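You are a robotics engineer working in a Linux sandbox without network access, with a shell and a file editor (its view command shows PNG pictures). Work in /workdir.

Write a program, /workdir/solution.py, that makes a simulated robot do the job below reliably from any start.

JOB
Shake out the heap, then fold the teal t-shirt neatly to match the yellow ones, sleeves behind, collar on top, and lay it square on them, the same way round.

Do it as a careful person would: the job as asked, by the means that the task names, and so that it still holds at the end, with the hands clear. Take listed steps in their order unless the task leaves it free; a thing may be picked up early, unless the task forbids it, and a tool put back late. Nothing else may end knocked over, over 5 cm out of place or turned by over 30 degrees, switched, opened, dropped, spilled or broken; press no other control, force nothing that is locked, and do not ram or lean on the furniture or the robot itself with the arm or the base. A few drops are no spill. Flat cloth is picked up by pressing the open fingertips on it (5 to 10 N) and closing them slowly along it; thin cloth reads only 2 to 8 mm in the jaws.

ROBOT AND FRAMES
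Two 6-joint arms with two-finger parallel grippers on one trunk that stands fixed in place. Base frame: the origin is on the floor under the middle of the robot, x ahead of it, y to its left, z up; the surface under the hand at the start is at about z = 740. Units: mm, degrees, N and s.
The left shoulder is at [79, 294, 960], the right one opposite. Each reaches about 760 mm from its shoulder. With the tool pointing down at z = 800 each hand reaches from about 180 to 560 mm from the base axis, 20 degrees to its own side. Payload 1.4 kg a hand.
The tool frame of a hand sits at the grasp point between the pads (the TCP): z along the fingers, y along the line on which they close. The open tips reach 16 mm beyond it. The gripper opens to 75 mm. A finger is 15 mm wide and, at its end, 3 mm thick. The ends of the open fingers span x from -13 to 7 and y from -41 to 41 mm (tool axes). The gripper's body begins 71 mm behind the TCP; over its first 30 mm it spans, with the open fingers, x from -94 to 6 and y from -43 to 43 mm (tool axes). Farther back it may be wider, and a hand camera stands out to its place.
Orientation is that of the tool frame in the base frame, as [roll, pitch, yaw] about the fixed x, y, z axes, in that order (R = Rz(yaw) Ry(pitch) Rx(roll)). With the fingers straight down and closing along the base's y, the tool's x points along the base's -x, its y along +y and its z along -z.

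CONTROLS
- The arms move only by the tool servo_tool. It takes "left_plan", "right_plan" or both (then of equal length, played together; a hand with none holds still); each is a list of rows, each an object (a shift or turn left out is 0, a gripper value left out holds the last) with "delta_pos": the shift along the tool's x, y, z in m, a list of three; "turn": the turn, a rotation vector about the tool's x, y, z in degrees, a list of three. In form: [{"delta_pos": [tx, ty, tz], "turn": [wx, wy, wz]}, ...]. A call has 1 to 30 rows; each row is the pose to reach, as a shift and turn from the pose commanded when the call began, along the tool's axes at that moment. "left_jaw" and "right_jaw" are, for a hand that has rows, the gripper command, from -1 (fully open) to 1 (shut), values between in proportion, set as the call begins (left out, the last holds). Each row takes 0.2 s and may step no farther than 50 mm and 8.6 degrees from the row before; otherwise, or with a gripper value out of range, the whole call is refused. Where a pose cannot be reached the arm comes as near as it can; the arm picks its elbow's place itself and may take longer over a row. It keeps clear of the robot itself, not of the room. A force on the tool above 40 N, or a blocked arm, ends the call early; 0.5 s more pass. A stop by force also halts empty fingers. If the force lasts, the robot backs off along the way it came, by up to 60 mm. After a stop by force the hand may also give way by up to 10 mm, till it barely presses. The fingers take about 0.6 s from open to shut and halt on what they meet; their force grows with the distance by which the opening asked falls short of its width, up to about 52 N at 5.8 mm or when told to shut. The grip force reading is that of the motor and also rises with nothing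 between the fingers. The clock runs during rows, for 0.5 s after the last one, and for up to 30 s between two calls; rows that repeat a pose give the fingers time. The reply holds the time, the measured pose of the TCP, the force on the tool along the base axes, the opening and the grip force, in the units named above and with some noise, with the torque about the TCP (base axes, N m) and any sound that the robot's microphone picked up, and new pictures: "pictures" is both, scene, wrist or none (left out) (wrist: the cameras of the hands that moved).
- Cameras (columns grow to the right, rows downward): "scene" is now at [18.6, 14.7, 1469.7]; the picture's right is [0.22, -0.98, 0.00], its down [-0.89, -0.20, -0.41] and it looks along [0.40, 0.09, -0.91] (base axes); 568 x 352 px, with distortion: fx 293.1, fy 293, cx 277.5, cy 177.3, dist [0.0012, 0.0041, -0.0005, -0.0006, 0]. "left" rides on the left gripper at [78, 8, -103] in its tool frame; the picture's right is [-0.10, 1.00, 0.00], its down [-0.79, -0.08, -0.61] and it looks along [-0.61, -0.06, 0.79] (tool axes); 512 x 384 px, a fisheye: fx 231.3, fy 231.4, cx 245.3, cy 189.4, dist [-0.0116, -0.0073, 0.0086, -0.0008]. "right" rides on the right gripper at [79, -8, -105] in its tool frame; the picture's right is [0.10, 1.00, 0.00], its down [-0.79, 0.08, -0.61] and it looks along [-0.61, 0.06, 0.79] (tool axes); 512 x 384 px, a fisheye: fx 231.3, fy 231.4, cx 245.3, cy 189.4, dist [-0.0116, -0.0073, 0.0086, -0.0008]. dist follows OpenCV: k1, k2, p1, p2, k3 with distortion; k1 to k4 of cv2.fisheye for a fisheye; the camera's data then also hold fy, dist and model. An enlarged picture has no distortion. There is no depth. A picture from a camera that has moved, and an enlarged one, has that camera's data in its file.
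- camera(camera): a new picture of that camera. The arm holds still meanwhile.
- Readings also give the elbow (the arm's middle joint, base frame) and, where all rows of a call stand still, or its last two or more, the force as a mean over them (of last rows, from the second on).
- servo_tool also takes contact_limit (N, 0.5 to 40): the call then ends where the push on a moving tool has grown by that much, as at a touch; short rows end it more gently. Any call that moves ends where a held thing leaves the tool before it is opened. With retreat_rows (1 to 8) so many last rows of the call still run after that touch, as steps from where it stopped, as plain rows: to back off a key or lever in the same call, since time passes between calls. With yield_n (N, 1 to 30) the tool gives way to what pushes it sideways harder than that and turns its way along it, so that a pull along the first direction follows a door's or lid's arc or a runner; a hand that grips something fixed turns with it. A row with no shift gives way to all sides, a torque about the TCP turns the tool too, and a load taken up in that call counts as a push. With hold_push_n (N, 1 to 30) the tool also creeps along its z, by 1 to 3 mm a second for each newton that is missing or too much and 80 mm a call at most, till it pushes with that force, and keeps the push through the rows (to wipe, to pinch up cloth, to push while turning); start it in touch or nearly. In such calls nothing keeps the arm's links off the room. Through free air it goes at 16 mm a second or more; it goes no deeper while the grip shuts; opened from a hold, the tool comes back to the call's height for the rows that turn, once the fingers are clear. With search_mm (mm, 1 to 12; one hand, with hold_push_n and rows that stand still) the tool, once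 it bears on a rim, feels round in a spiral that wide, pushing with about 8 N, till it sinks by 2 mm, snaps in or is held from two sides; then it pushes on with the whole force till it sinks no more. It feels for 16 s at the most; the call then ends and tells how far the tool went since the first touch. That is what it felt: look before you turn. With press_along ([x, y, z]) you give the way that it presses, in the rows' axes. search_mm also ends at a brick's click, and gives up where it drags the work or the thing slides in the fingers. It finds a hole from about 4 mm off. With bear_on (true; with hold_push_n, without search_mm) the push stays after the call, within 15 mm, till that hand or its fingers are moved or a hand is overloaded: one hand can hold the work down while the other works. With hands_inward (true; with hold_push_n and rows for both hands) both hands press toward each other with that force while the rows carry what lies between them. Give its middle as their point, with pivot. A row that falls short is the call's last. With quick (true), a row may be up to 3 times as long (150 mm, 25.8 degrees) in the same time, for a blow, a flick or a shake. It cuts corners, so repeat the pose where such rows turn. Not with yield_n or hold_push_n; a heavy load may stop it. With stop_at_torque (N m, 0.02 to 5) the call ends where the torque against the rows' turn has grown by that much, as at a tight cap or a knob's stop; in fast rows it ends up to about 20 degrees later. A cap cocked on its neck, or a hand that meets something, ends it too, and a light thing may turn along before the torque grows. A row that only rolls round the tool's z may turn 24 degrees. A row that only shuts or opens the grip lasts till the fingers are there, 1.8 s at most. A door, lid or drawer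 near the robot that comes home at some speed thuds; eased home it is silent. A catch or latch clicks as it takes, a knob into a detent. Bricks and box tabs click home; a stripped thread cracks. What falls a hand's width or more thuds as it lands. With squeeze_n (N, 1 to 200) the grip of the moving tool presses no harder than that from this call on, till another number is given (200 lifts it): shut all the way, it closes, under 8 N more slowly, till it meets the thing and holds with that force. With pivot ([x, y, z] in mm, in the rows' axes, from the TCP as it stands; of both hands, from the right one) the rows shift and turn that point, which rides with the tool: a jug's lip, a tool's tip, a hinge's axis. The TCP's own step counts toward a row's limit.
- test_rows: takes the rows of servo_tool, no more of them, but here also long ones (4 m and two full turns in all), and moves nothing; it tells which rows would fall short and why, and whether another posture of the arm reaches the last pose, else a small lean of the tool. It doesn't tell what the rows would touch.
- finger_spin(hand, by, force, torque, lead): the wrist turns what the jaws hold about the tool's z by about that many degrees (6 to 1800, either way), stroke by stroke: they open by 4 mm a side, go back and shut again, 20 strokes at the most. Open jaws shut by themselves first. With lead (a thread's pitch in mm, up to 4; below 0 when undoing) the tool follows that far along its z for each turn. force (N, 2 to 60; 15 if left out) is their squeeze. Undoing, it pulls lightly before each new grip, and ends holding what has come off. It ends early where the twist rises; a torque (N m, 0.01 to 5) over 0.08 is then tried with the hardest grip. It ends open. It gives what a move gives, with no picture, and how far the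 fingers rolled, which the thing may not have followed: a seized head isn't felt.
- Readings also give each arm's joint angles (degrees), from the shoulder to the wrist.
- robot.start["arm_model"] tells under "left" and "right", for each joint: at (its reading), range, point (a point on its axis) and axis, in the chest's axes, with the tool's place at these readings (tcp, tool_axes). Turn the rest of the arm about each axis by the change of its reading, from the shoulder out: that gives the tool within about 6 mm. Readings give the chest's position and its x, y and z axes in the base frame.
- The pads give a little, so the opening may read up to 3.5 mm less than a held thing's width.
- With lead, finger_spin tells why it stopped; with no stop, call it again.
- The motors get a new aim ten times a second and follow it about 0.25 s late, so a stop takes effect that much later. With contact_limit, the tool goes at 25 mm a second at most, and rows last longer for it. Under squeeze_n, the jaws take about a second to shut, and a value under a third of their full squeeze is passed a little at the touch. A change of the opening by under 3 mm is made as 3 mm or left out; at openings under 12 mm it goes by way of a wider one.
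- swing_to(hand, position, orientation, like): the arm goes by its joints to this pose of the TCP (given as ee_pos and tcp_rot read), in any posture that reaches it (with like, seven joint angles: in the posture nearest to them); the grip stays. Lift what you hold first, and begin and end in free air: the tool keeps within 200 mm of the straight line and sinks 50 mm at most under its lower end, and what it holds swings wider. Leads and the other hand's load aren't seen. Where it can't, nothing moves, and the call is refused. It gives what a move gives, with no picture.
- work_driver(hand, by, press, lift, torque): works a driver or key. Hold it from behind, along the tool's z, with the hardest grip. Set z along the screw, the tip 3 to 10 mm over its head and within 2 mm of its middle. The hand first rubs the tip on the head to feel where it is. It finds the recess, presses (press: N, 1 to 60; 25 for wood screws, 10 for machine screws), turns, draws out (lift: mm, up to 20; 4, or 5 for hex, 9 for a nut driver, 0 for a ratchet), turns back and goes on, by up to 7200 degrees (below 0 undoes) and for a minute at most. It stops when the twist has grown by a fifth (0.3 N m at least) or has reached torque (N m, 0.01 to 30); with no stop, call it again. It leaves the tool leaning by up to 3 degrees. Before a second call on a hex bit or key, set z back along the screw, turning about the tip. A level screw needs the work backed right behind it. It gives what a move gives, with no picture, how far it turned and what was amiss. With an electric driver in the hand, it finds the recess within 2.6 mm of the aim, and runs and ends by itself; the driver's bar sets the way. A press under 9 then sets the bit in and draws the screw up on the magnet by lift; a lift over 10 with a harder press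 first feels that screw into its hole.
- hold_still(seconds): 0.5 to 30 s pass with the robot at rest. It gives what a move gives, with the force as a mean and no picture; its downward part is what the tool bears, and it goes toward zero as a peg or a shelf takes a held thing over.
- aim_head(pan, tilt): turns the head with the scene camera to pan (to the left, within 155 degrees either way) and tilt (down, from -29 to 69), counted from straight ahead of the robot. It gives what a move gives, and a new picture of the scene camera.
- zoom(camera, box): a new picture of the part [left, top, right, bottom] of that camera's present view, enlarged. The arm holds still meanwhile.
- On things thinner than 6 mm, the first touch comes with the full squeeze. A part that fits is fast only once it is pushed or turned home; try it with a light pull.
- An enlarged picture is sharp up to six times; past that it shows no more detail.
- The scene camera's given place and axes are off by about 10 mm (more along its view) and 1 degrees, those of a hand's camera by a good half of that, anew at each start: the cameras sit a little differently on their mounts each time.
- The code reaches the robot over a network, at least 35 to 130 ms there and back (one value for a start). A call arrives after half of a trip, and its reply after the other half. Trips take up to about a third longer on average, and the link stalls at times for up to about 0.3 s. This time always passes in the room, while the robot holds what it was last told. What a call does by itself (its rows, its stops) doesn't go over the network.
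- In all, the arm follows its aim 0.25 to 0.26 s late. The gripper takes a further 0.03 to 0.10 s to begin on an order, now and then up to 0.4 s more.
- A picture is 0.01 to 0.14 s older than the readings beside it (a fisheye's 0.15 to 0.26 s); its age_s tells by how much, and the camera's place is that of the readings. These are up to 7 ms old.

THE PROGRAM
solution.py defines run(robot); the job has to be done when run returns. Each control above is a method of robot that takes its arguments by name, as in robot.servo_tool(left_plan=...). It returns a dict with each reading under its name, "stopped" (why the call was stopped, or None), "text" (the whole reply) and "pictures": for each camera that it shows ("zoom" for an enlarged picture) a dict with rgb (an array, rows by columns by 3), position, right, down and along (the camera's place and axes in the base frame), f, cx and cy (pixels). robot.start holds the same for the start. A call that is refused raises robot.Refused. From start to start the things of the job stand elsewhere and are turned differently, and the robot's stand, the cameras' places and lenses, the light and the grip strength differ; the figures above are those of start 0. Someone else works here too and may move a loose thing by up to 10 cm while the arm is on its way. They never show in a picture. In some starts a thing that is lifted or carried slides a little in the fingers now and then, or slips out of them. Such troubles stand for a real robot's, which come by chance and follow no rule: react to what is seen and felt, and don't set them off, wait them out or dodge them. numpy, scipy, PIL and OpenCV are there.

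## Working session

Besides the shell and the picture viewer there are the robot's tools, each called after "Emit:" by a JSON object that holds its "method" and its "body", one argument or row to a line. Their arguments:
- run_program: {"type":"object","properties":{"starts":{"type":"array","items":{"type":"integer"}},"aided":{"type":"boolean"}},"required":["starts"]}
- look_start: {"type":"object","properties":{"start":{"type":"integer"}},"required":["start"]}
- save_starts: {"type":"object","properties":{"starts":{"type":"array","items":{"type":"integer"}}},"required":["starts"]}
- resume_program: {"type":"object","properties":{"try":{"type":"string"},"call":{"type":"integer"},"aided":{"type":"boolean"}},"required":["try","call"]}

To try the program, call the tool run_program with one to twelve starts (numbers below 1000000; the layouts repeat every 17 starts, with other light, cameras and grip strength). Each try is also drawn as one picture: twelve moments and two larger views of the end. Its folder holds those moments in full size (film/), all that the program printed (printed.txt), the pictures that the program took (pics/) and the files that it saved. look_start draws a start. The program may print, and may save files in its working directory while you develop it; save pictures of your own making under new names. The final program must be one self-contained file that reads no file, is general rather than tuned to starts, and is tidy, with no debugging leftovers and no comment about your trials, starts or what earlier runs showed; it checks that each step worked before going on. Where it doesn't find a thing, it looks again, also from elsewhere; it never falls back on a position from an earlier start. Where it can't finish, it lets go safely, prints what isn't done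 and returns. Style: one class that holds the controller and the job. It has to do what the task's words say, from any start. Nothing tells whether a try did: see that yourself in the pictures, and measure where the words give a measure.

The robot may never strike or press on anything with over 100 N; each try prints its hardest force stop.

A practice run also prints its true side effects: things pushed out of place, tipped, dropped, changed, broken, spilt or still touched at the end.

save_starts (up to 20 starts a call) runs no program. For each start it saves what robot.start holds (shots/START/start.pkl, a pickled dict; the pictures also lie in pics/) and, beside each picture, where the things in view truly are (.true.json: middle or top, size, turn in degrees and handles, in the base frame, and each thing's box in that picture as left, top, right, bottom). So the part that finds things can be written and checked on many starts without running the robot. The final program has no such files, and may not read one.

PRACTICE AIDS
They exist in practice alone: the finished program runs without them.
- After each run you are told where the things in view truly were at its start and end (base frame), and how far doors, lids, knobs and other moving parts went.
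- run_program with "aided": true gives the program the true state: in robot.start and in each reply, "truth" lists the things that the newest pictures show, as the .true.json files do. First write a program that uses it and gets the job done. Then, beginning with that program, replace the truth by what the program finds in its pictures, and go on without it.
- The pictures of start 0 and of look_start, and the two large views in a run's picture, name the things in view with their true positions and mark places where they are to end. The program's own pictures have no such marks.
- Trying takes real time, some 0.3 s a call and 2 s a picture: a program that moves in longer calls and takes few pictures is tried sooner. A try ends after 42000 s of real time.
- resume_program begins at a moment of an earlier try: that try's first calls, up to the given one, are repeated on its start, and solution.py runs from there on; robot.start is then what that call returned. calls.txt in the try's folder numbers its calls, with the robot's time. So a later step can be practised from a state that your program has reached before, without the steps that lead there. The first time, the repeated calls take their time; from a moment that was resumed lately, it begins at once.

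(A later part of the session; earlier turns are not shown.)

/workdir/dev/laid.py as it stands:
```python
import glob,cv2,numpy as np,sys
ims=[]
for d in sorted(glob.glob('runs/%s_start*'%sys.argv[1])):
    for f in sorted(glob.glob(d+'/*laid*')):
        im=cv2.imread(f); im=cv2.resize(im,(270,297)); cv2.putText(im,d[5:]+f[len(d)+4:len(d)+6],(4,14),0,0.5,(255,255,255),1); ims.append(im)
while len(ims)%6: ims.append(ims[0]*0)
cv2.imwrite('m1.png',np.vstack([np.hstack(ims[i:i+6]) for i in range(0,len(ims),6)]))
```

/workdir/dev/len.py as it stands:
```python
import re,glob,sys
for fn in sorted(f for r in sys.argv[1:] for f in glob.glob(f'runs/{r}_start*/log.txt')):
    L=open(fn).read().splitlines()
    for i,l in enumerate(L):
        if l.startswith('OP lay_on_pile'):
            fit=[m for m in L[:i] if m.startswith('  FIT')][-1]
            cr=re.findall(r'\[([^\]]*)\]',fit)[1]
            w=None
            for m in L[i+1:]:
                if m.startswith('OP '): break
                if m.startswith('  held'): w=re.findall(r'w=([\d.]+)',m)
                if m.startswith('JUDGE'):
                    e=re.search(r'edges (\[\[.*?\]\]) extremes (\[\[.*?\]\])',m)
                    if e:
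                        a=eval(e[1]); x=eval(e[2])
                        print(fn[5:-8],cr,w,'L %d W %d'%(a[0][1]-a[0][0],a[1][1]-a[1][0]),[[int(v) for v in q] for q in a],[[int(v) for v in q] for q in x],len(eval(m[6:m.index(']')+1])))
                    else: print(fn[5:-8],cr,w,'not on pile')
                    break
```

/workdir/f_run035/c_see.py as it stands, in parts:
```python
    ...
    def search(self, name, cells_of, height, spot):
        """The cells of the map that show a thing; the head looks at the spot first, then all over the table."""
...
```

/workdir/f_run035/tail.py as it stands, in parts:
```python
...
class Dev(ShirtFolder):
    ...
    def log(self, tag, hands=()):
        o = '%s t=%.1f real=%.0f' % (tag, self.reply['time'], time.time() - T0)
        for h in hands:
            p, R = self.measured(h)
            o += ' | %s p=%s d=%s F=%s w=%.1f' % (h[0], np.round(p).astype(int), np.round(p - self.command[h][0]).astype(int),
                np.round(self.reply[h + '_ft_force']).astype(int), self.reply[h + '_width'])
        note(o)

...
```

```bash
cd /workdir; python3 dev/laid.py 035; python3 dev/len.py 035; python3 dev/hem2.py 035; sed -n '/OP halve/,$p' runs/035_start2318/log.txt | cut -c1-200 | head -50; ls runs/035_start2318 runs/035_start2318/pics | head -80
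```

```text
035_start2313 217.8 216.2 ['4.8', '6.7'] L 214 W 201 [[-114, 100], [-100, 101]] [[-127, 110], [-103, 103]] 0
035_start2316 222.6 216.2 ['5.2', '5.5'] L 212 W 201 [[-118, 94], [-99, 102]] [[-121, 106], [-106, 106]] 0
035_start2317 221.6 216.8 ['4.5', '6.6'] L 216 W 199 [[-104, 112], [-98, 101]] [[-117, 124], [-99, 103]] 0
035_start2319 211.9 221.5 ['4.8', '6.7'] L 212 W 193 [[-107, 105], [-94, 99]] [[-113, 117], [-96, 102]] 0
035_start2320 218.6 215.1 ['3.8', '6.7'] L 218 W 197 [[-110, 108], [-98, 99]] [[-118, 121], [-100, 100]] 0
035_start2322 219.4 230.9 ['4.1', '6.2'] L 218 W 196 [[-112, 106], [-94, 102]] [[-132, 120], [-95, 103]] 0
035_start2323 219.5 218.7 ['4.5', '6.0'] L 218 W 200 [[-106, 112], [-103, 97]] [[-110, 119], [-106, 101]] 0
035_start2324 212.2 215.4 ['6.4', '6.1'] L 214 W 202 [[-113, 101], [-122, 80]] [[-120, 113], [-125, 82]] 1
035_start2326 215.6 219.3 ['6.1', '6.5'] L 219 W 198 [[-118, 101], [-96, 102]] [[-135, 112], [-102, 105]] 0
035_start2341 220.5 217.3 ['6.8', '6.1'] L 215 W 196 [[-118, 97], [-98, 98]] [[-127, 103], [-100, 100]] 0
035_start2358 210.4 217.8 ['6.9', '5.0'] L 226 W 201 [[-120, 106], [-110, 91]] [[-136, 124], [-115, 94]] 0
-44 -5 035_start2341 lay 12 op 1 see 3 [449. 137.  14.] v [ 181. -136.] cr [221. 217.] top 27.0 ['3.2', '3.6'] ['3.1', '3.1']
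-38 -23 035_start2316 lay 4 op 1 see 3 [452.  53.   2.] v [ 185. -136.] cr [223. 216.] top 31.0 ['3.4', '4.0'] ['3.2', '3.6']
-30 -2 035_start2313 lay 1 op 1 see 3 [395. 131.   6.] v [ 184. -139.] cr [218. 216.] top 28.0 ['3.1', '3.6'] ['2.9', '2.9']
-24 -19 035_start2326 lay 14 op 1 see 3 [456.  25.   2.] v [ 164. -158.] cr [216. 219.] top 28.0 ['3.4', '2.9'] ['3.4', '2.5']
-22 -20 035_start2317 lay 5 op 1 see 3 [410.  80.  -8.] v [ 177. -149.] cr [221. 217.] top 31.0 ['3.4', '3.7'] ['3.4', '3.2']
-19 -14 035_start2324 lay 12 op 1 see 3 [450. 137.  14.] v [ 176. -157.] cr [212. 215.] top 28.0 ['3.5', '3.5'] ['3.5', '2.9']
-17 -1 035_start2319 lay 7 op 1 see 3 [462. 156.   1.] v [ 169. -159.] cr [212. 221.] top 24.0 ['3.1', '3.6'] ['2.8', '3.1']
-16 -21 035_start2322 lay 10 op 1 see 3 [420.  -7. -13.] v [ 135. -172.] cr [219. 231.] top 32.0 ['2.9', '3.6'] ['2.9', '3.4']
-16 -19 035_start2318 lay 6 op 1 see 3 [448. -34.  -9.] v [ 153. -157.] cr [216. 219.] top 30.0 ['3.9', '3.2'] ['3.8', '3.0']
-15 -53 035_start2323 lay 11 op 1 see 3 [398.  17.   5.] v [ 161. -119.] cr [220. 219.] top 34.0 ['2.9', '2.0'] ['2.9', '1.8']
-14 -8 035_start2358 lay 12 op 1 see 3 [447. 137.  14.] v [ 157. -157.] cr [211. 218.] top 27.0 ['3.6', '2.3'] ['3.3', '2.3']
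-13 -65 035_start2320 lay 8 op 1 see 3 [451.  23.   4.] v [ 174. -140.] cr [219. 215.] top 30.0 ['2.9', '2.5'] ['2.9', '2.2']
OP halve {'left': array([477.2, 112.6, 740. ]), 'right': array([ 431.6, -182.8,  740. ])} {'left': '-99/5/0', 'right': '-99/-10/0'}
  aim l [-3.3  8.1 -2.6  2.3  1.7  4.5] q [ 0.3  0.4 -0.   1.2 -1.3 -3.7] shift [-3.3  8.1 -2.6]
  aim r [-0.6 -5.9 -4.4 -3.3  0.8 -0.9] q [ 0.2  0.3 -0.1  0.7  2.6  1. ] shift [-0.6 -5.9 -4.4]
    press 9 t=26.9 real=74 | l p=[479 105 752] d=[1 2 8] F=[-3  4  2] w=30.3 | r p=[ 431 -177  749] d=[-5 -2  2] F=[-4  0  2] w=29.8
    stage t=27.8 real=95 | l p=[479 104 745] d=[ 7 -1 12] F=[0 0 3] w=30.3 | r p=[ 431 -177  746] d=[1 0 7] F=[-4  0  4] w=29.8
    stage t=28.8 real=128 | l p=[477 104 741] d=[12 -3 20] F=[-5  2  6] w=30.3 | r p=[ 430 -177  745] d=[ 7  2 14] F=[-3  0  7] w=29.8
    stage t=29.8 real=167 | l p=[477 104 740] d=[18 -6 31] F=[-6  3 10] w=30.3 | r p=[ 430 -176  744] d=[13  5 21] F=[-6 -1 11] w=29.8
  held t=36.3 real=393 | l p=[480 105 743] d=[ 0  1 -2] F=[-3  2  0] w=3.9 | r p=[ 432 -175  746] d=[0 2 0] F=[ 0 -1  2] w=3.2
  carried t=39.1 real=456 | l p=[ 482  104 1014] d=[  1  -3 -12] F=[ 1  0 -2] w=3.8 | r p=[ 435 -177 1017] d=[ 4  2 -7] F=[ 0 -2 -3] w=3.2
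  carried t=44.0 real=549 | l p=[402 158 981] d=[ 2 -4 -5] F=[ 9 -5  3] w=3.8 | r p=[641 -10 993] d=[-3 -6  0] F=[-13  -4  -4] w=3.1
  carried t=48.9 real=647 | l p=[262 -43 752] d=[8 1 3] F=[-5  7  1] w=3.8 | r p=[ 507 -199  759] d=[2 7 8] F=[-11  -2   2] w=3.0
SEE 3 share 0.51 t=55 real=683 [(0.54, 770.0, [[379, 127], [625, -58], [590, -144], [299, 59]])]
  FIT [ 383.8 -128.6   54.6   -0.3   -0.9] print gaps 6.4 22.0 [215.7 218.7] [0, 35, 22, 26, 7, 4]
PILE [437.5 410.8  -9.2] [([439.0, 417.0], -8.0), ([451.0, 420.0], -11.0)]
SLIDE to [445.  261.4   7. ]
  plan 1 l -39/0/0 -33/0/0 -27/0/0 -21/0/0 -21/5/0 -21/10/0 -21/10/0
LETGO
SEE 4 share 0.44 t=79 real=734 [(0.54, 770.0, [[379, 127], [625, -58], [590, -144], [299, 59]])]
JUDGE ['the t-shirt does not lie folded on the pile']
SEE 5 share 0.51 t=81 real=738 [(0.54, 770.0, [[379, 127], [625, -58], [590, -144], [299, 59]])]
  FIT [ 383.7 -128.5   54.5   -0.2   -1. ] print gaps 6.5 21.0 [215.8 218.9] [0, 35, 22, 26, 6, 4]
LETGO
SEE 6 share 0.44 t=90 real=757 [(0.54, 770.0, [[379, 127], [625, -58], [590, -144], [299, 59]])]
JUDGE ['the t-shirt does not lie folded on the pile']
SEE 7 share 0.51 t=92 real=761 [(0.54, 770.0, [[379, 127], [625, -58], [590, -144], [299, 59]])]
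  FIT [ 383.7 -128.6   54.6   -0.2   -0.9] print gaps 6.4 21.0 [216.2 218.9] [0, 35, 22, 26, 6, 4]
LETGO
SEE 8 share 0.44 t=101 real=780 [(0.54, 770.0, [[379, 127], [625, -58], [590, -144], [299, 59]])]
JUDGE ['the t-shirt does not lie folded on the pile']
SEE 9 share 0.51 t=103 real=785 [(0.54, 770.0, [[379, 127], [625, -58], [590, -144], [299, 59]])]
  FIT [ 383.7 -128.5   54.5   -0.2   -1. ] print gaps 6.4 22.0 [215.9 218.8] [0, 35, 22, 26, 6, 4]
LETGO
SEE 10 share 0.44 t=112 real=804 [(0.54, 770.0, [[379, 127], [625, -58], [590, -144], [299, 59]])]
JUDGE ['the t-shirt does not lie folded on the pile']
runs/035_start2318:
calls.txt
film
film.png
log.txt
pics
printed.txt
raw01_4.png
raw02_2.png
raw03_4.png
raw04_52.png
raw05_4.png
raw06_52.png
raw07_4.png
raw08_52.png
raw09_4.png
raw10_52.png
solution.py
top01_halve.jpg
top02_trouble.jpg
top03_trouble.jpg
top04_trouble.jpg
top05_trouble.jpg

runs/035_start2318/pics:
000_left.json
000_left.png
000_right.json
000_right.png
000_scene.json
000_scene.png
002_left.json
002_left.png
003_right.json
003_right.png
005_scene.json
005_scene.png
006_scene.json
006_scene.png
007_scene.json
007_scene.png
008_scene.json
008_scene.png
009_scene.json
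009_scene.png
010_zoom.json
010_zoom.png
011_scene.json
011_scene.png
012_zoom.json
012_zoom.png
013_scene.json
013_scene.png
014_zoom.json
014_zoom.png
015_left.json
015_left.png
015_right.json
015_right.png
015_scene.json
015_scene.png
034_scene.json
034_scene.png
035_zoom.json
035_zoom.png
036_scene.json
036_scene.png
037_scene.json
037_scene.png
038_zoom.json
038_zoom.png
039_scene.json
039_scene.png
046_scene.json
046_scene.png
047_scene.json
047_scene.png
048_zoom.json
048_zoom.png
049_scene.json
```

View /workdir/m1.png

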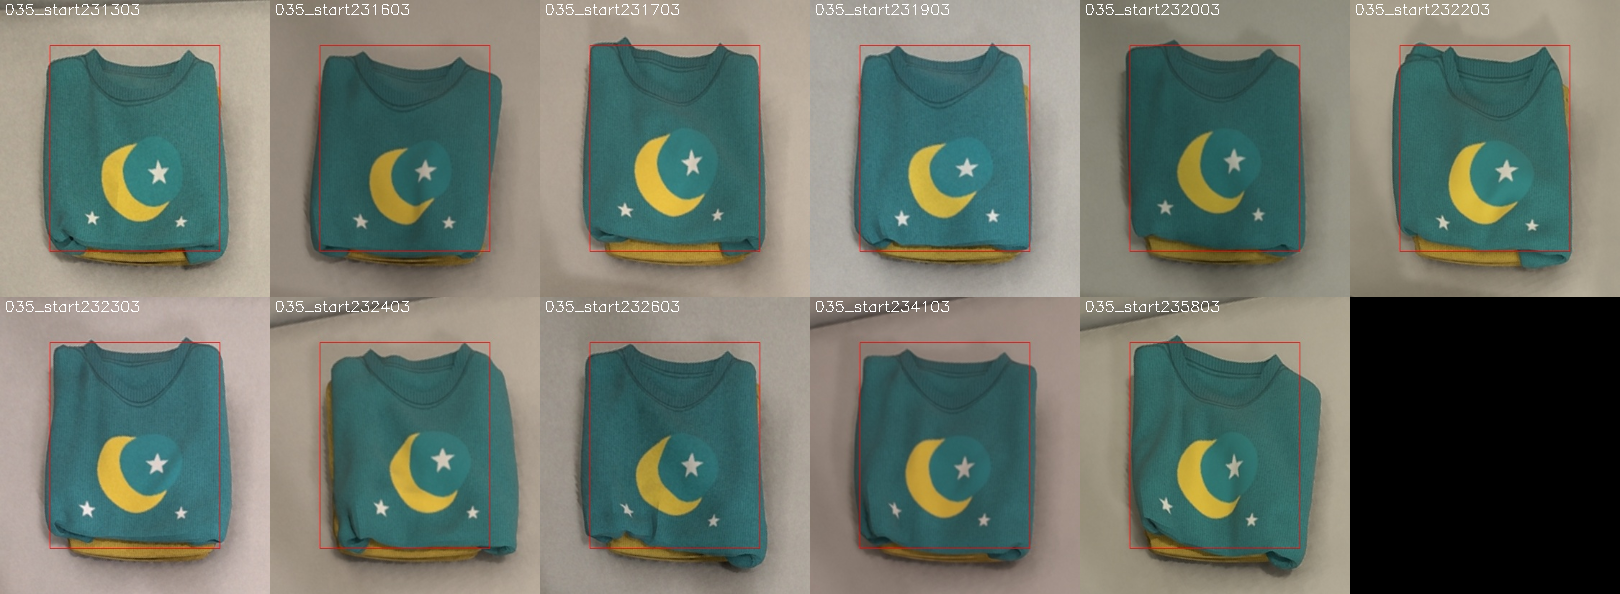

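```bash
cd /workdir; sed -n 38,50p runs/035_start2318/calls.txt | cut -c1-420; python3 - <<'EOF'
import cv2,numpy as np
d='runs/035_start2318/pics/'
ims=[cv2.imread(d+n) for n in ('038_zoom.png','039_scene.png','046_scene.png','048_zoom.png')]
ims=[cv2.resize(i,(int(i.shape[1]*450/i.shape[0]),450)) for i in ims]
a=np.hstack(ims[:2]);b=np.hstack(ims[2:]);w=max(a.shape[1],b.shape[1])
cv2.imwrite('m1.png',np.vstack([np.pad(x,((0,0),(0,w-x.shape[1]),(0,0))) for x in (a,b)]))
EOF
cat > dev/slabs.py <<'EOF'
import re,glob,sys
import numpy as np
out=[]
for fn in sorted(glob.glob('runs/0[23]*_start*/log.txt')):
    L=open(fn).read().splitlines()
    last=None
    for i,l in enumerate(L):
        if l.startswith('PILE'):
            try: t=eval(l[l.index('[('):])
            except Exception: last=None; continue
            if len(t)<2: last=None; continue
            me=np.array(re.search(r'\[(.*?)\]',l)[1].split(),float)
            t=sorted([np.r_[a,b] for a,b in t],key=lambda p:np.linalg.norm(p[:2]-me[:2]))
            if last is not None and any(m.startswith('SLIDE') for m in L[last[0]:i]):
                a=last[1]; 
                plan=[m for m in L[last[0]:i] if m.startswith('  plan')]
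                out.append((round(np.linalg.norm((t[1]-t[0])[:2])),fn[5:-8],int(fn[14:-8])%17,'from',a[0],'move',t[0]-a[0],'rel0',a[1]-a[0],'rel1',t[1]-t[0],plan[0][7:40] if plan else ''))
            last=(i,t)
print(len(out))
for o in sorted(out,key=lambda o:-o[0])[:25]: print(*o)
print([o[0] for o in out])
EOF
python3 dev/slabs.py
```

```text
38 66.4 s servo_tool
39 67.7 s servo_tool
40 70.5 s servo_tool
41 71.7 s aim_head
42 72.9 s aim_head
43 72.9 s zoom
44 74.7 s aim_head
45 75.8 s aim_head
46 75.9 s zoom
47 76.6 s camera
48 77.6 s servo_tool
49 78.7 s aim_head
50 78.8 s zoom
168
17 020_start0 0 from [441. 492.  33.] move [  26. -229.  -15.] rel0 [ 7.  5. -3.] rel1 [10. 14. -3.] 1 l -27/0/0 -31/0/0 -35/0/0 -39/0
17 021_start1035 15 from [525. 418.   1.] move [ -66. -153.    7.] rel0 [12.  8. -2.] rel1 [12. 12. -3.] 1 l -39/0/0 -36/0/0 -34/0/0 -31/0
17 031_start2219 9 from [499. 355. -22.] move [-63. -78.  25.] rel0 [ 9. -1. -3.] rel1 [13. 11. -2.] 1 l -33/0/0 -16/0/0 1/0/0 1/5/0 1
17 031_start2225 15 from [525. 418.   1.] move [ -83. -161.    6.] rel0 [12.  7. -2.] rel1 [12. 12. -3.] 1 l -39/0/0 -37/0/0 -34/0/0 -32/0
17 032_start2236 9 from [499. 355. -22.] move [-63. -82.  25.] rel0 [ 9. -1. -3.] rel1 [13. 11. -2.] 1 l -32/0/0 -15/0/0 1/0/0 1/5/0 1
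17 032_start2242 15 from [525. 418.   1.] move [ -82. -156.    5.] rel0 [12.  8. -2.] rel1 [12. 12. -2.] 1 l -39/0/0 -36/0/0 -34/0/0 -32/0
16 020_start13 13 from [245. 500.  20.] move [ 210. -244.   -2.] rel0 [ 8. 14. -3.] rel1 [ 9. 13. -2.] 1 l -31/0/0 -31/0/0 -32/0/0 -32/0
16 020_start6 6 from [439. 417.  -8.] move [ -12. -154.   13.] rel0 [12.  3. -3.] rel1 [11. 11. -2.] 1 l -39/0/0 -33/0/0 -27/0/0 -21/0
16 020_start8 8 from [420. 485.  15.] move [  21. -229.   -4.] rel0 [10. 12. -3.] rel1 [11. 11. -3.] 1 l -26/0/0 -27/0/0 -28/0/0 -30/0
16 020_start9 9 from [499. 355. -22.] move [-44. -74.  23.] rel0 [ 9. -1. -3.] rel1 [13.  9. -3.] 1 l -32/0/0 -17/0/0 -1/0/0 -1/5/0
16 021_start1025 5 from [433. 500. -20.] move [  -6. -244.   26.] rel0 [10.  0. -3.] rel1 [12. 11. -3.] 1 l -30/0/0 -23/0/0 -16/0/0 -8/0/
16 021_start1027 7 from [379. 601.   6.] move [  65. -352.   11.] rel0 [10.  5. -3.] rel1 [10. 13. -3.] 1 l -34/0/0 -32/0/0 -31/0/0 -29/0
16 022_start2044 4 from [388. 464.   8.] move [  61. -213.    5.] rel0 [12.  9. -3.] rel1 [10. 12. -2.] 1 l -33/0/0 -32/0/0 -32/0/0 -31/0
16 022_start2049 9 from [498. 355. -22.] move [-43. -83.  23.] rel0 [10. -1. -3.] rel1 [13.  9. -3.] 1 l -32/0/0 -17/0/0 -1/0/0 -1/5/0
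16 022_start2054 14 from [429. 460.  35.] move [  24. -198.  -28.] rel0 [ 5.  6. -3.] rel1 [12. 10. -2.] 1 l -35/0/0 -44/0/0 -52/0/0 -61/0
16 024_start2062 5 from [433. 500. -20.] move [   0. -241.   28.] rel0 [ 9.  0. -3.] rel1 [11. 12. -3.] 1 l -30/0/0 -22/0/0 -15/0/0 -7/0/
16 024_start2066 9 from [499. 355. -22.] move [-62. -81.  25.] rel0 [ 9. -1. -3.] rel1 [12. 10. -3.] 1 l -32/0/0 -16/0/0 1/0/0 1/5/0 1
16 024_start2071 14 from [429. 460.  35.] move [  22. -199.  -27.] rel0 [ 5.  6. -3.] rel1 [12. 10. -3.] 1 l -35/0/0 -43/0/0 -51/0/0 -59/0
16 024_start2072 15 from [525. 418.   1.] move [ -85. -148.    6.] rel0 [12.  7. -2.] rel1 [12. 11. -3.] 1 l -39/0/0 -37/0/0 -34/0/0 -32/0
16 029_start2113 5 from [433. 500. -20.] move [  -2. -258.   28.] rel0 [10.  0. -3.] rel1 [11. 12. -2.] 1 l -30/0/0 -22/0/0 -15/0/0 -7/0/
16 029_start2114 6 from [434. 273.   4.] move [ 16. 146.  -4.] rel0 [12. 11. -3.] rel1 [13. 10. -3.] 1 l -56/0/0 -61/0/0 -66/0/0 -71/0
16 029_start2117 9 from [499. 355. -22.] move [-64. -83.  27.] rel0 [ 9. -1. -3.] rel1 [12. 11. -3.] 1 l -32/0/0 -15/0/0 1/0/0 1/5/0 1
16 029_start2123 15 from [525. 418.   1.] move [ -82. -154.    6.] rel0 [12.  7. -2.] rel1 [12. 11. -3.] 1 l -39/0/0 -37/0/0 -34/0/0 -32/0
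16 031_start2215 5 from [433. 500. -20.] move [  -1. -248.   28.] rel0 [10.  0. -3.] rel1 [11. 12. -3.] 1 l -30/0/0 -22/0/0 -15/0/0 -7/0/
16 031_start2223 13 from [462. 255.   6.] move [-212.  236.   16.] rel0 [ 9.  2. -3.] rel1 [ 8. 14. -2.] 1 l 56/0/0 59/0/0 62/0/0 65/0/0 6
[17, 14, 16, 10, 9, 10, 12, 15, 16, 16, 16, 15, 12, 14, 16, 16, 14, 12, 8, 17, 13, 13, 10, 9, 8, 10, 13, 12, 16, 11, 16, 12, 10, 10, 16, 10, 11, 15, 15, 14, 13, 13, 6, 9, 10, 13, 8, 8, 8, 11, 13, 16, 14, 16, 11, 10, 7, 11, 9, 16, 16, 10, 10, 11, 14, 11, 10, 11, 10, 12, 14, 10, 10, 10, 12, 1, 14, 15, 14, 11, 10, 10, 14, 14, 11, 10, 14, 14, 14, 10, 10, 10, 10, 10, 10, 10, 10, 10, 10, 10, 10, 11, 10, 16, 15, 16, 14, 13, 13, 13, 16, 14, 12, 12, 9, 11, 9, 9, 16, 14, 14, 8, 14, 13, 14, 14, 8, 9, 13, 15, 10, 11, 13, 16, 14, 17, 10, 10, 11, 10, 9, 16, 15, 17, 10, 10, 9, 11, 11, 12, 16, 14, 14, 17, 10, 17, 10, 15, 16, 14, 14, 11, 10, 11, 11, 15, 10, 10]
```

View /workdir/m1.png

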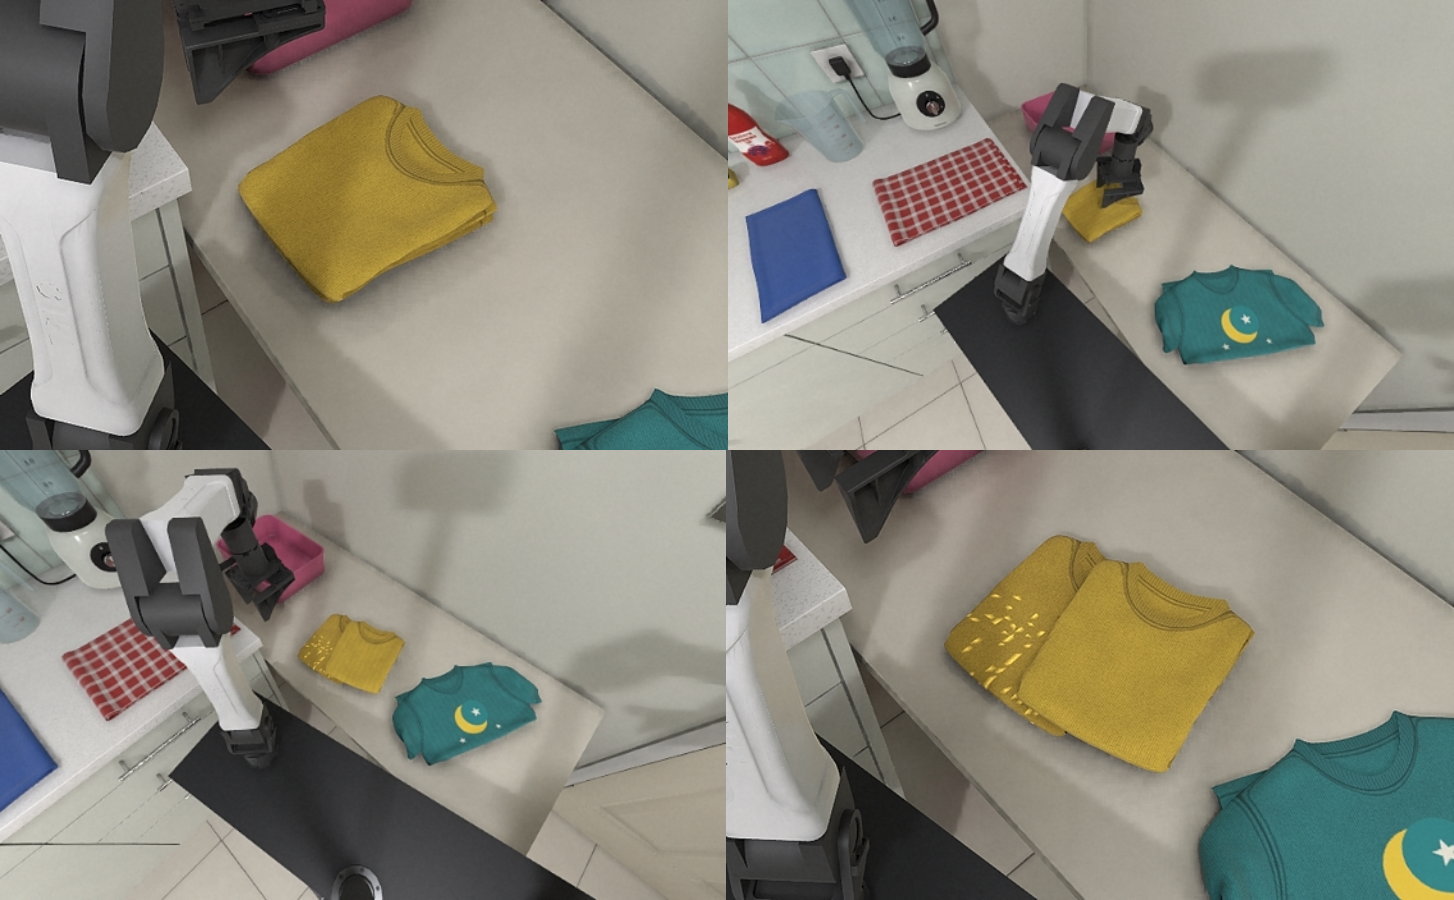

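```bash
cd /workdir; sed -n 26,42p runs/035_start2318/calls.txt; cat runs/035_start2324/log.txt | grep -v "glide\|stage\|  plan\|press \|aim " | cut -c1-220
```

```text
26 46.1 s hold_still
27 48.9 s servo_tool
28 50.3 s servo_tool
29 53.9 s servo_tool
30 54.9 s aim_head
31 55.0 s zoom
32 57.1 s aim_head
33 58.2 s aim_head
34 58.3 s zoom
35 61.0 s servo_tool
36 62.5 s servo_tool
37 64.0 s servo_tool
38 66.4 s servo_tool
39 67.7 s servo_tool
40 70.5 s servo_tool
41 71.7 s aim_head
42 72.9 s aim_head
PILE [306.6 538.3  46.4] [([307.0, 538.0], 46.0), ([311.0, 545.0], 43.0)]
SEE 1 share 1.00 t=19 real=46 [(1.0, 749.0, [[199, 245], [282, -77], [639, -74], [513, 414]])]
SEE 2 share 1.00 t=21 real=51 [(1.0, 749.0, [[199, 245], [282, -77], [639, -74], [513, 414]])]
  FIT [449.6 137.   14.4  -0.1  -0.3] print gaps 0.5 2.0 [] [1, 1, 1, 1, 1, 1]
OP halve {'left': array([418.3, 283.3, 740. ]), 'right': array([492.5,  -6.4, 740. ])} {'left': '-76/5/0', 'right': '-76/-5/0'}
  held t=39.7 real=415 | l p=[421 283 744] d=[0 1 1] F=[-4  1  1] w=3.5 | r p=[498   4 750] d=[2 1 0] F=[2 1 1] w=3.5
  carried t=42.5 real=477 | l p=[ 430  282 1014] d=[ 7 -2 -9] F=[ 0  1 -2] w=3.5 | r p=[ 520   15 1044] d=[21 13  8] F=[ 1  0 -3] w=3.2
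  carried t=47.2 real=565 | l p=[400 164 986] d=[-1 -2  0] F=[-7  5 -5] w=3.5 | r p=[ 643   -2 1007] d=[-6 -2 -2] F=[-12  -4  -4] w=3.2
  carried t=52.3 real=654 | l p=[262 -39 752] d=[6 2 5] F=[-5  8  2] w=3.5 | r p=[ 517 -198  763] d=[ 1  4 11] F=[-11  -3   1] w=2.9
SEE 3 share 0.48 t=58 real=699 [(0.51, 768.0, [[352, 131], [622, -56], [581, -136], [324, 80]])]
  FIT [ 384.1 -128.3   55.5   -0.7   -1.4] print gaps 6.2 17.0 [212.3 215.3] [0, 35, 23, 30, 5, 3]
PILE [306.7 538.4  46.3] [([307.0, 538.0], 46.0), ([311.0, 545.0], 43.0)]
SLIDE to [445.  261.7   7. ]
PILE [463.4 262.8   3.7] [([462.0, 264.0], 4.0), ([473.0, 265.0], 1.0)]
SEE 4 share 0.48 t=82 real=753 [(0.51, 768.0, [[352, 131], [622, -56], [581, -136], [324, 80]])]
  FIT [ 384.1 -128.3   55.5   -0.6   -1.3] print gaps 6.2 17.0 [212.2 215.4] [0, 35, 23, 30, 5, 3]
OP lay_on_pile {'right': array([317.6, -57.9, 734. ]), 'left': array([410.3,  76.9, 741. ])} {'right': '55/35/0', 'left': '55/-10/0'}
  held t=101.1 real=1017 | r p=[335 -26 761] d=[16 18 12] F=[ 3  4 -1] w=6.4 | l p=[418  68 746] d=[ 6 -7  2] F=[ 8 -2  0] w=6.1
SHORT None ['right hand out of reach, approached as far as the arm can: row 27 (row 27: the arm is stretched; short by 19.0 mm and 3.0 degrees)']
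   at t=107.6 real=1160 | r p=[ 299  313 1140] d=[ 21 -24   5] F=[3 0 0] w=5.2 | l p=[ 453  388 1109] d=[-13 -12  -1] F=[-9 -9 -7] w=5.5
  carried t=107.6 real=1160 | r p=[ 299  313 1140] d=[ 21 -24   5] F=[3 0 0] w=5.2 | l p=[ 453  388 1109] d=[-13 -12  -1] F=[-9 -9 -7] w=5.5
  carried t=112.8 real=1275 | r p=[396  84 973] d=[ 19 -11  -2] F=[8 5 0] w=5.2 | l p=[543 147 961] d=[-17  -6   3] F=[-13  -1  -4] w=5.5
  carried t=118.1 real=1429 | r p=[359 302 824] d=[  2 -31   9] F=[ -5 -12   2] w=5.2 | l p=[530 325 793] d=[-26 -19  -2] F=[ 8 -2  4] w=5.5
SEE 5 share 0.27 t=145 real=1730 [(0.3, 826.0, [[534, 286], [540, 193], [492, 256], [457, 220]])]
JUDGE ["the t-shirt is off the pile's edges"] edges [[-113.0, 101.0], [-122.0, 80.0]] extremes [[-120.0, 113.0], [-125.0, 82.0]] pile [463.4 262.8   3.7]
LAID centre [-15 -25   8] top 44.0 neck [102 -17   1] corners [71 13] [ 69 -80] [ 27 -13] [-11 -46] open 0.3
SEE 6 share 0.31 t=147 real=1735 [(0.3, 826.0, [[534, 286], [540, 193], [492, 256], [457, 220]])]
  push [ 90.   5. 190.  25.] cost 14 opening 75 -82/-15/0
SEE 7 share 0.26 t=172 real=2178 [(0.3, 826.0, [[443, 491], [496, 411], [423, 443], [410, 394]])]
STACK [393.3 434.6  32.8] expected [394.5 440.1  28.8] home [306.7 538.4  46.3] [([393.0, 438.0], 34.0), ([403.0, 446.0], 31.0)]
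HOME centre [-15 -25   7] top 44.0 neck [103 -17   1] corners [71 16] [ 70 -80] [ 28 -13] [-11 -46] open 0.3
  push [ 90.   1. 135.  12.] cost 2 opening 75 -54/-15/0
SEE 8 share 0.25 t=193 real=2424 [(0.3, 826.0, [[341, 596], [413, 531], [334, 545], [334, 494]])]
STACK [305.1 530.4  47. ] expected [306.7 538.4  44.7] home [306.7 538.4  46.3] [([306.0, 533.0], 49.0), ([316.0, 534.0], 46.0)]
HOME centre [-15 -26   7] top 44.0 neck [102 -18   1] corners [71 15] [ 69 -82] [ 27 -13] [-11 -47] open 0.3
SEE 9 share 0.29 t=199 real=2439 [(0.3, 826.0, [[341, 596], [413, 531], [334, 545], [334, 494]])]
OP draw_out {'left': array([399.9, 527.4, 782. ])} {'left': '-60/10/0'}
  held t=214.4 real=2659 | l p=[409 529 789] d=[3 1 4] F=[-1 -2  2] w=2.3
  carried t=220.6 real=2748 | l p=[ 398   88 1318] d=[-2 -2  1] F=[ 0  2 -1] w=2.3
  lay (array([ 400., -150.]), -90.0)
  carried t=234.6 real=2933 | l p=[ 403 -152  760] d=[1 2 6] F=[-8 10  1] w=2.3
SEE 10 share 0.36 t=242 real=3005 [(0.38, 797.0, [[402, 262], [404, 153], [450, 3], [327, 136]])]
OP stretch_out {'left': array([405.7, 273.2, 740. ]), 'right': array([ 438.2, -130.7,  740. ])} {'left': '-65/5/0', 'right': '55/5/0'}
  held t=258.5 real=3322 | l p=[410 277 743] d=[1 2 0] F=[-3  1  1] w=2.9 | r p=[ 437 -116  744] d=[-1  3  1] F=[6 4 2] w=2.9
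  carried t=261.9 real=3418 | l p=[ 408  232 1061] d=[  5 -10 -12] F=[ 0  0 -4] w=2.9 | r p=[ 400 -220 1066] d=[ 2 12 -7] F=[ 0  2 -3] w=2.9
  lay (array([274.,  90.]), 180.0)
  carried t=271.8 real=3674 | l p=[274 327 753] d=[-4 -4  4] F=[ 0 -3  3] w=2.9 | r p=[ 276 -131  753] d=[ 6 11  4] F=[1 1 3] w=2.9
SEE 11 share 0.38 t=276 real=3747 [(0.41, 790.0, [[264, 252], [419, 158], [340, -35], [435, 45]])]
OP draw_out {'left': array([434.8, 126.9, 740. ])} {'left': '-110/0/0'}
  held t=292.3 real=4031 | l p=[436 123 744] d=[-1  2  0] F=[-3  2  1] w=2.3
  carried t=297.3 real=4155 | l p=[ 398   81 1294] d=[  0  -4 -14] F=[ 1  1 -3] w=2.3
  lay (array([ 400., -150.]), -90.0)
  carried t=309.8 real=4435 | l p=[ 405 -153  763] d=[ 7  1 12] F=[-2  4  1] w=2.3
SEE 12 share 0.36 t=316 real=4502 [(0.37, 785.0, [[422, 91], [403, -104], [303, 135], [459, 225]])]
OP stretch_out {'left': array([425.4, 263.9, 740. ]), 'right': array([ 405.5, -131.5,  740. ])} {'left': '-73/5/0', 'right': '67/5/0'}
  held t=332.9 real=4878 | l p=[419 255 745] d=[-4 -1  2] F=[-5  1  2] w=2.9 | r p=[ 405 -118  742] d=[ 2 -2  0] F=[6 3 1] w=4.1
  carried t=336.3 real=4966 | l p=[ 403  221 1065] d=[  3 -10  -7] F=[ 0 -1 -4] w=2.9 | r p=[ 399 -211 1061] d=[ -1  15 -11] F=[ 0  2 -4] w=3.8
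  lay (array([274.,  90.]), 180.0)
  carried t=346.2 real=5198 | l p=[273 314 753] d=[-3 -7  4] F=[-1 -4  4] w=2.9 | r p=[ 276 -128  753] d=[5 8 4] F=[2 2 0] w=3.5
SEE 13 share 0.39 t=351 real=5256 [(0.42, 777.0, [[435, 48], [273, -94], [459, 61], [360, 256]])]
OP draw_out {'left': array([455.1,  68.8, 740. ])} {'left': '-110/0/0'}
  held t=363.1 real=5463 | l p=[448  66 746] d=[-8  7  2] F=[-3  2  1] w=2.3
  carried t=368.2 real=5598 | l p=[ 398   82 1290] d=[  2  -1 -19] F=[ 2 -2  4] w=2.3
  lay (array([ 400., -150.]), -90.0)
  carried t=380.6 real=5890 | l p=[ 404 -155  761] d=[ 8  2 10] F=[-1  3  2] w=2.3
SEE 14 share 0.32 t=387 real=5965 [(0.32, 789.0, [[397, -156], [438, 43], [360, 206], [415, 192]])]
OP stretch_out {'left': array([391.8, 259.7, 740. ]), 'right': array([ 406.4, -154. ,  740. ])} {'left': '-78/0/0', 'right': '82/0/0'}
  held t=402.9 real=6316 | l p=[387 245 745] d=[-4  2  3] F=[-4  0  4] w=2.6 | r p=[ 403 -143  744] d=[-1 -2  3] F=[-4 -3  1] w=2.6
  carried t=406.1 real=6388 | l p=[ 404  223 1061] d=[  3  -9 -11] F=[ 2  0 -4] w=2.0 | r p=[ 400 -224 1060] d=[  0   9 -12] F=[ 1  1 -3] w=2.6
  lay (array([274.,  90.]), 180.0)
  carried t=416.1 real=6578 | l p=[278 320 750] d=[-1 -4  2] F=[ 0 -2  4] w=2.0 | r p=[ 274 -138  752] d=[3 5 3] F=[2 1 0] w=2.6
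SEE 15 share 0.57 t=421 real=6618 [(0.6, 771.0, [[276, -145], [489, -52], [444, 255], [475, 114]])]
  FIT [297.8  93.9 113.2  -1.2  -0. ] outline gaps 36.8 15.0 [] [22, 1, 0, 7, 0, 12]
OP open_out {'left': array([353.5, 295.5, 740. ]), 'right': array([509.5, -25.5, 740. ])} {'left': '-64/5/0', 'right': '76/15/0'}
  held t=439.7 real=6741 | l p=[354 295 744] d=[-3  0  1] F=[-3  2  0] w=3.2 | r p=[516 -14 751] d=[ 4 -1  3] F=[-8 -6  0] w=2.3
  carried t=444.1 real=6769 | l p=[ 402  181 1150] d=[ 2 -1  3] F=[-4  2 -7] w=3.2 | r p=[ 409 -172 1154] d=[ 7  1 -4] F=[2 2 0] w=2.3
  PRINT faces robot True
  lay (array([634.,  90.]), 0.0)
  carried t=456.1 real=6842 | l p=[637 267 757] d=[ 3 -3  9] F=[-11   0   2] w=2.9 | r p=[633 -83 766] d=[-6  0  6] F=[-14  -4   1] w=2.3
SEE 16 share 0.78 t=462 real=6861 [(0.81, 773.0, [[379, -96], [596, -99], [569, 247], [300, 201]])]
  FIT [547.1 101.1  91.   -3.3   1.6] print gaps 23.7 40.0 [] [14, 30, 16, 35, 8, 29]
OP open_out {'left': array([647.5, 262.5, 740. ]), 'right': array([407.5, 261. , 740. ])} {'left': '-40/45/0', 'right': '70/45/0'}
  held t=482.1 real=6978 | l p=[659 252 756] d=[11 -8 15] F=[0 0 2] w=2.3 | r p=[414 281 768] d=[10 10 12] F=[-3 -6  2] w=3.2
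  carried t=487.3 real=7010 | l p=[ 400  114 1134] d=[  3 -11  -7] F=[ 0 -1 -4] w=2.3 | r p=[ 405 -114 1154] d=[5 1 1] F=[-3  1 -3] w=3.2
  PRINT faces robot False
  carried t=499.5 real=7083 | l p=[285 -25 756] d=[14  0  7] F=[-2  4  1] w=2.3 | r p=[523 -10 763] d=[-5  4  6] F=[-9 -3  2] w=3.2
SEE 17 share 0.40 t=510 real=7136 [(0.41, 787.0, [[571, -1], [347, 65], [214, 40], [492, 44]])]
OP change_hands {'left': array([524.5, -25.5, 740. ]), 'right': array([281.5, -13.5, 740. ])} {'left': '-23/25/0', 'right': '67/30/0'}
  held t=528.1 real=7302 | l p=[536 -37 758] d=[ 14 -11  17] F=[-3  2  3] w=3.8 | r p=[292  12 758] d=[12 13  7] F=[3 5 1] w=3.2
  carried t=532.7 real=7346 | l p=[ 399  115 1143] d=[  3 -10   3] F=[ 4 -2  6] w=3.8 | r p=[ 399 -112 1153] d=[0 2 2] F=[-5  0 -6] w=2.9
  lay (array([634., 114.]), 0.0)
  carried t=542.8 real=7428 | l p=[630 234 758] d=[-1 -2 11] F=[-10   1   2] w=3.8 | r p=[631  10 770] d=[-7 10 11] F=[0 2 2] w=2.9
SEE 18 share 0.72 t=549 real=7449 [(0.74, 779.0, [[409, 284], [272, 60], [559, -60], [557, 258]])]
  FIT [505.2 155.  -14.   -5.1  -5.2] print gaps 18.6 10.0 [] [31, 2, 12, 3, 35, 9]
OP open_out {'left': array([292. ,  64.5, 740. ]), 'right': array([632.5,  -1.5, 740. ])} {'left': '39/0/0', 'right': '19/40/0'}
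  NOT HELD left 1.2 1.85
  held t=579.8 real=7635 | l p=[301  57 745] d=[ 2 -2  2] F=[ 4 -4  1] w=2.6 | r p=[660  21 765] d=[18 14 18] F=[1 1 1] w=3.2
  carried t=584.8 real=7667 | l p=[ 406  168 1162] d=[ 3 -3  4] F=[-6  0 -8] w=2.6 | r p=[ 419 -171 1159] d=[ 6  4 -1] F=[5 1 5] w=3.2
  PRINT faces robot False
  lay (array([220.,  90.]), 180.0)
  carried t=597.7 real=7743 | l p=[233 262 753] d=[ 4 -5  6] F=[0 1 2] w=2.6 | r p=[241 -79 750] d=[11  5  7] F=[0 0 5] w=2.9
LETGO
SEE 19 share 0.73 t=604 real=7767 [(0.88, 772.0, [[499, 280], [224, 290], [197, -44], [611, -14]])]
JUDGE ['the t-shirt does not lie folded on the pile']
```

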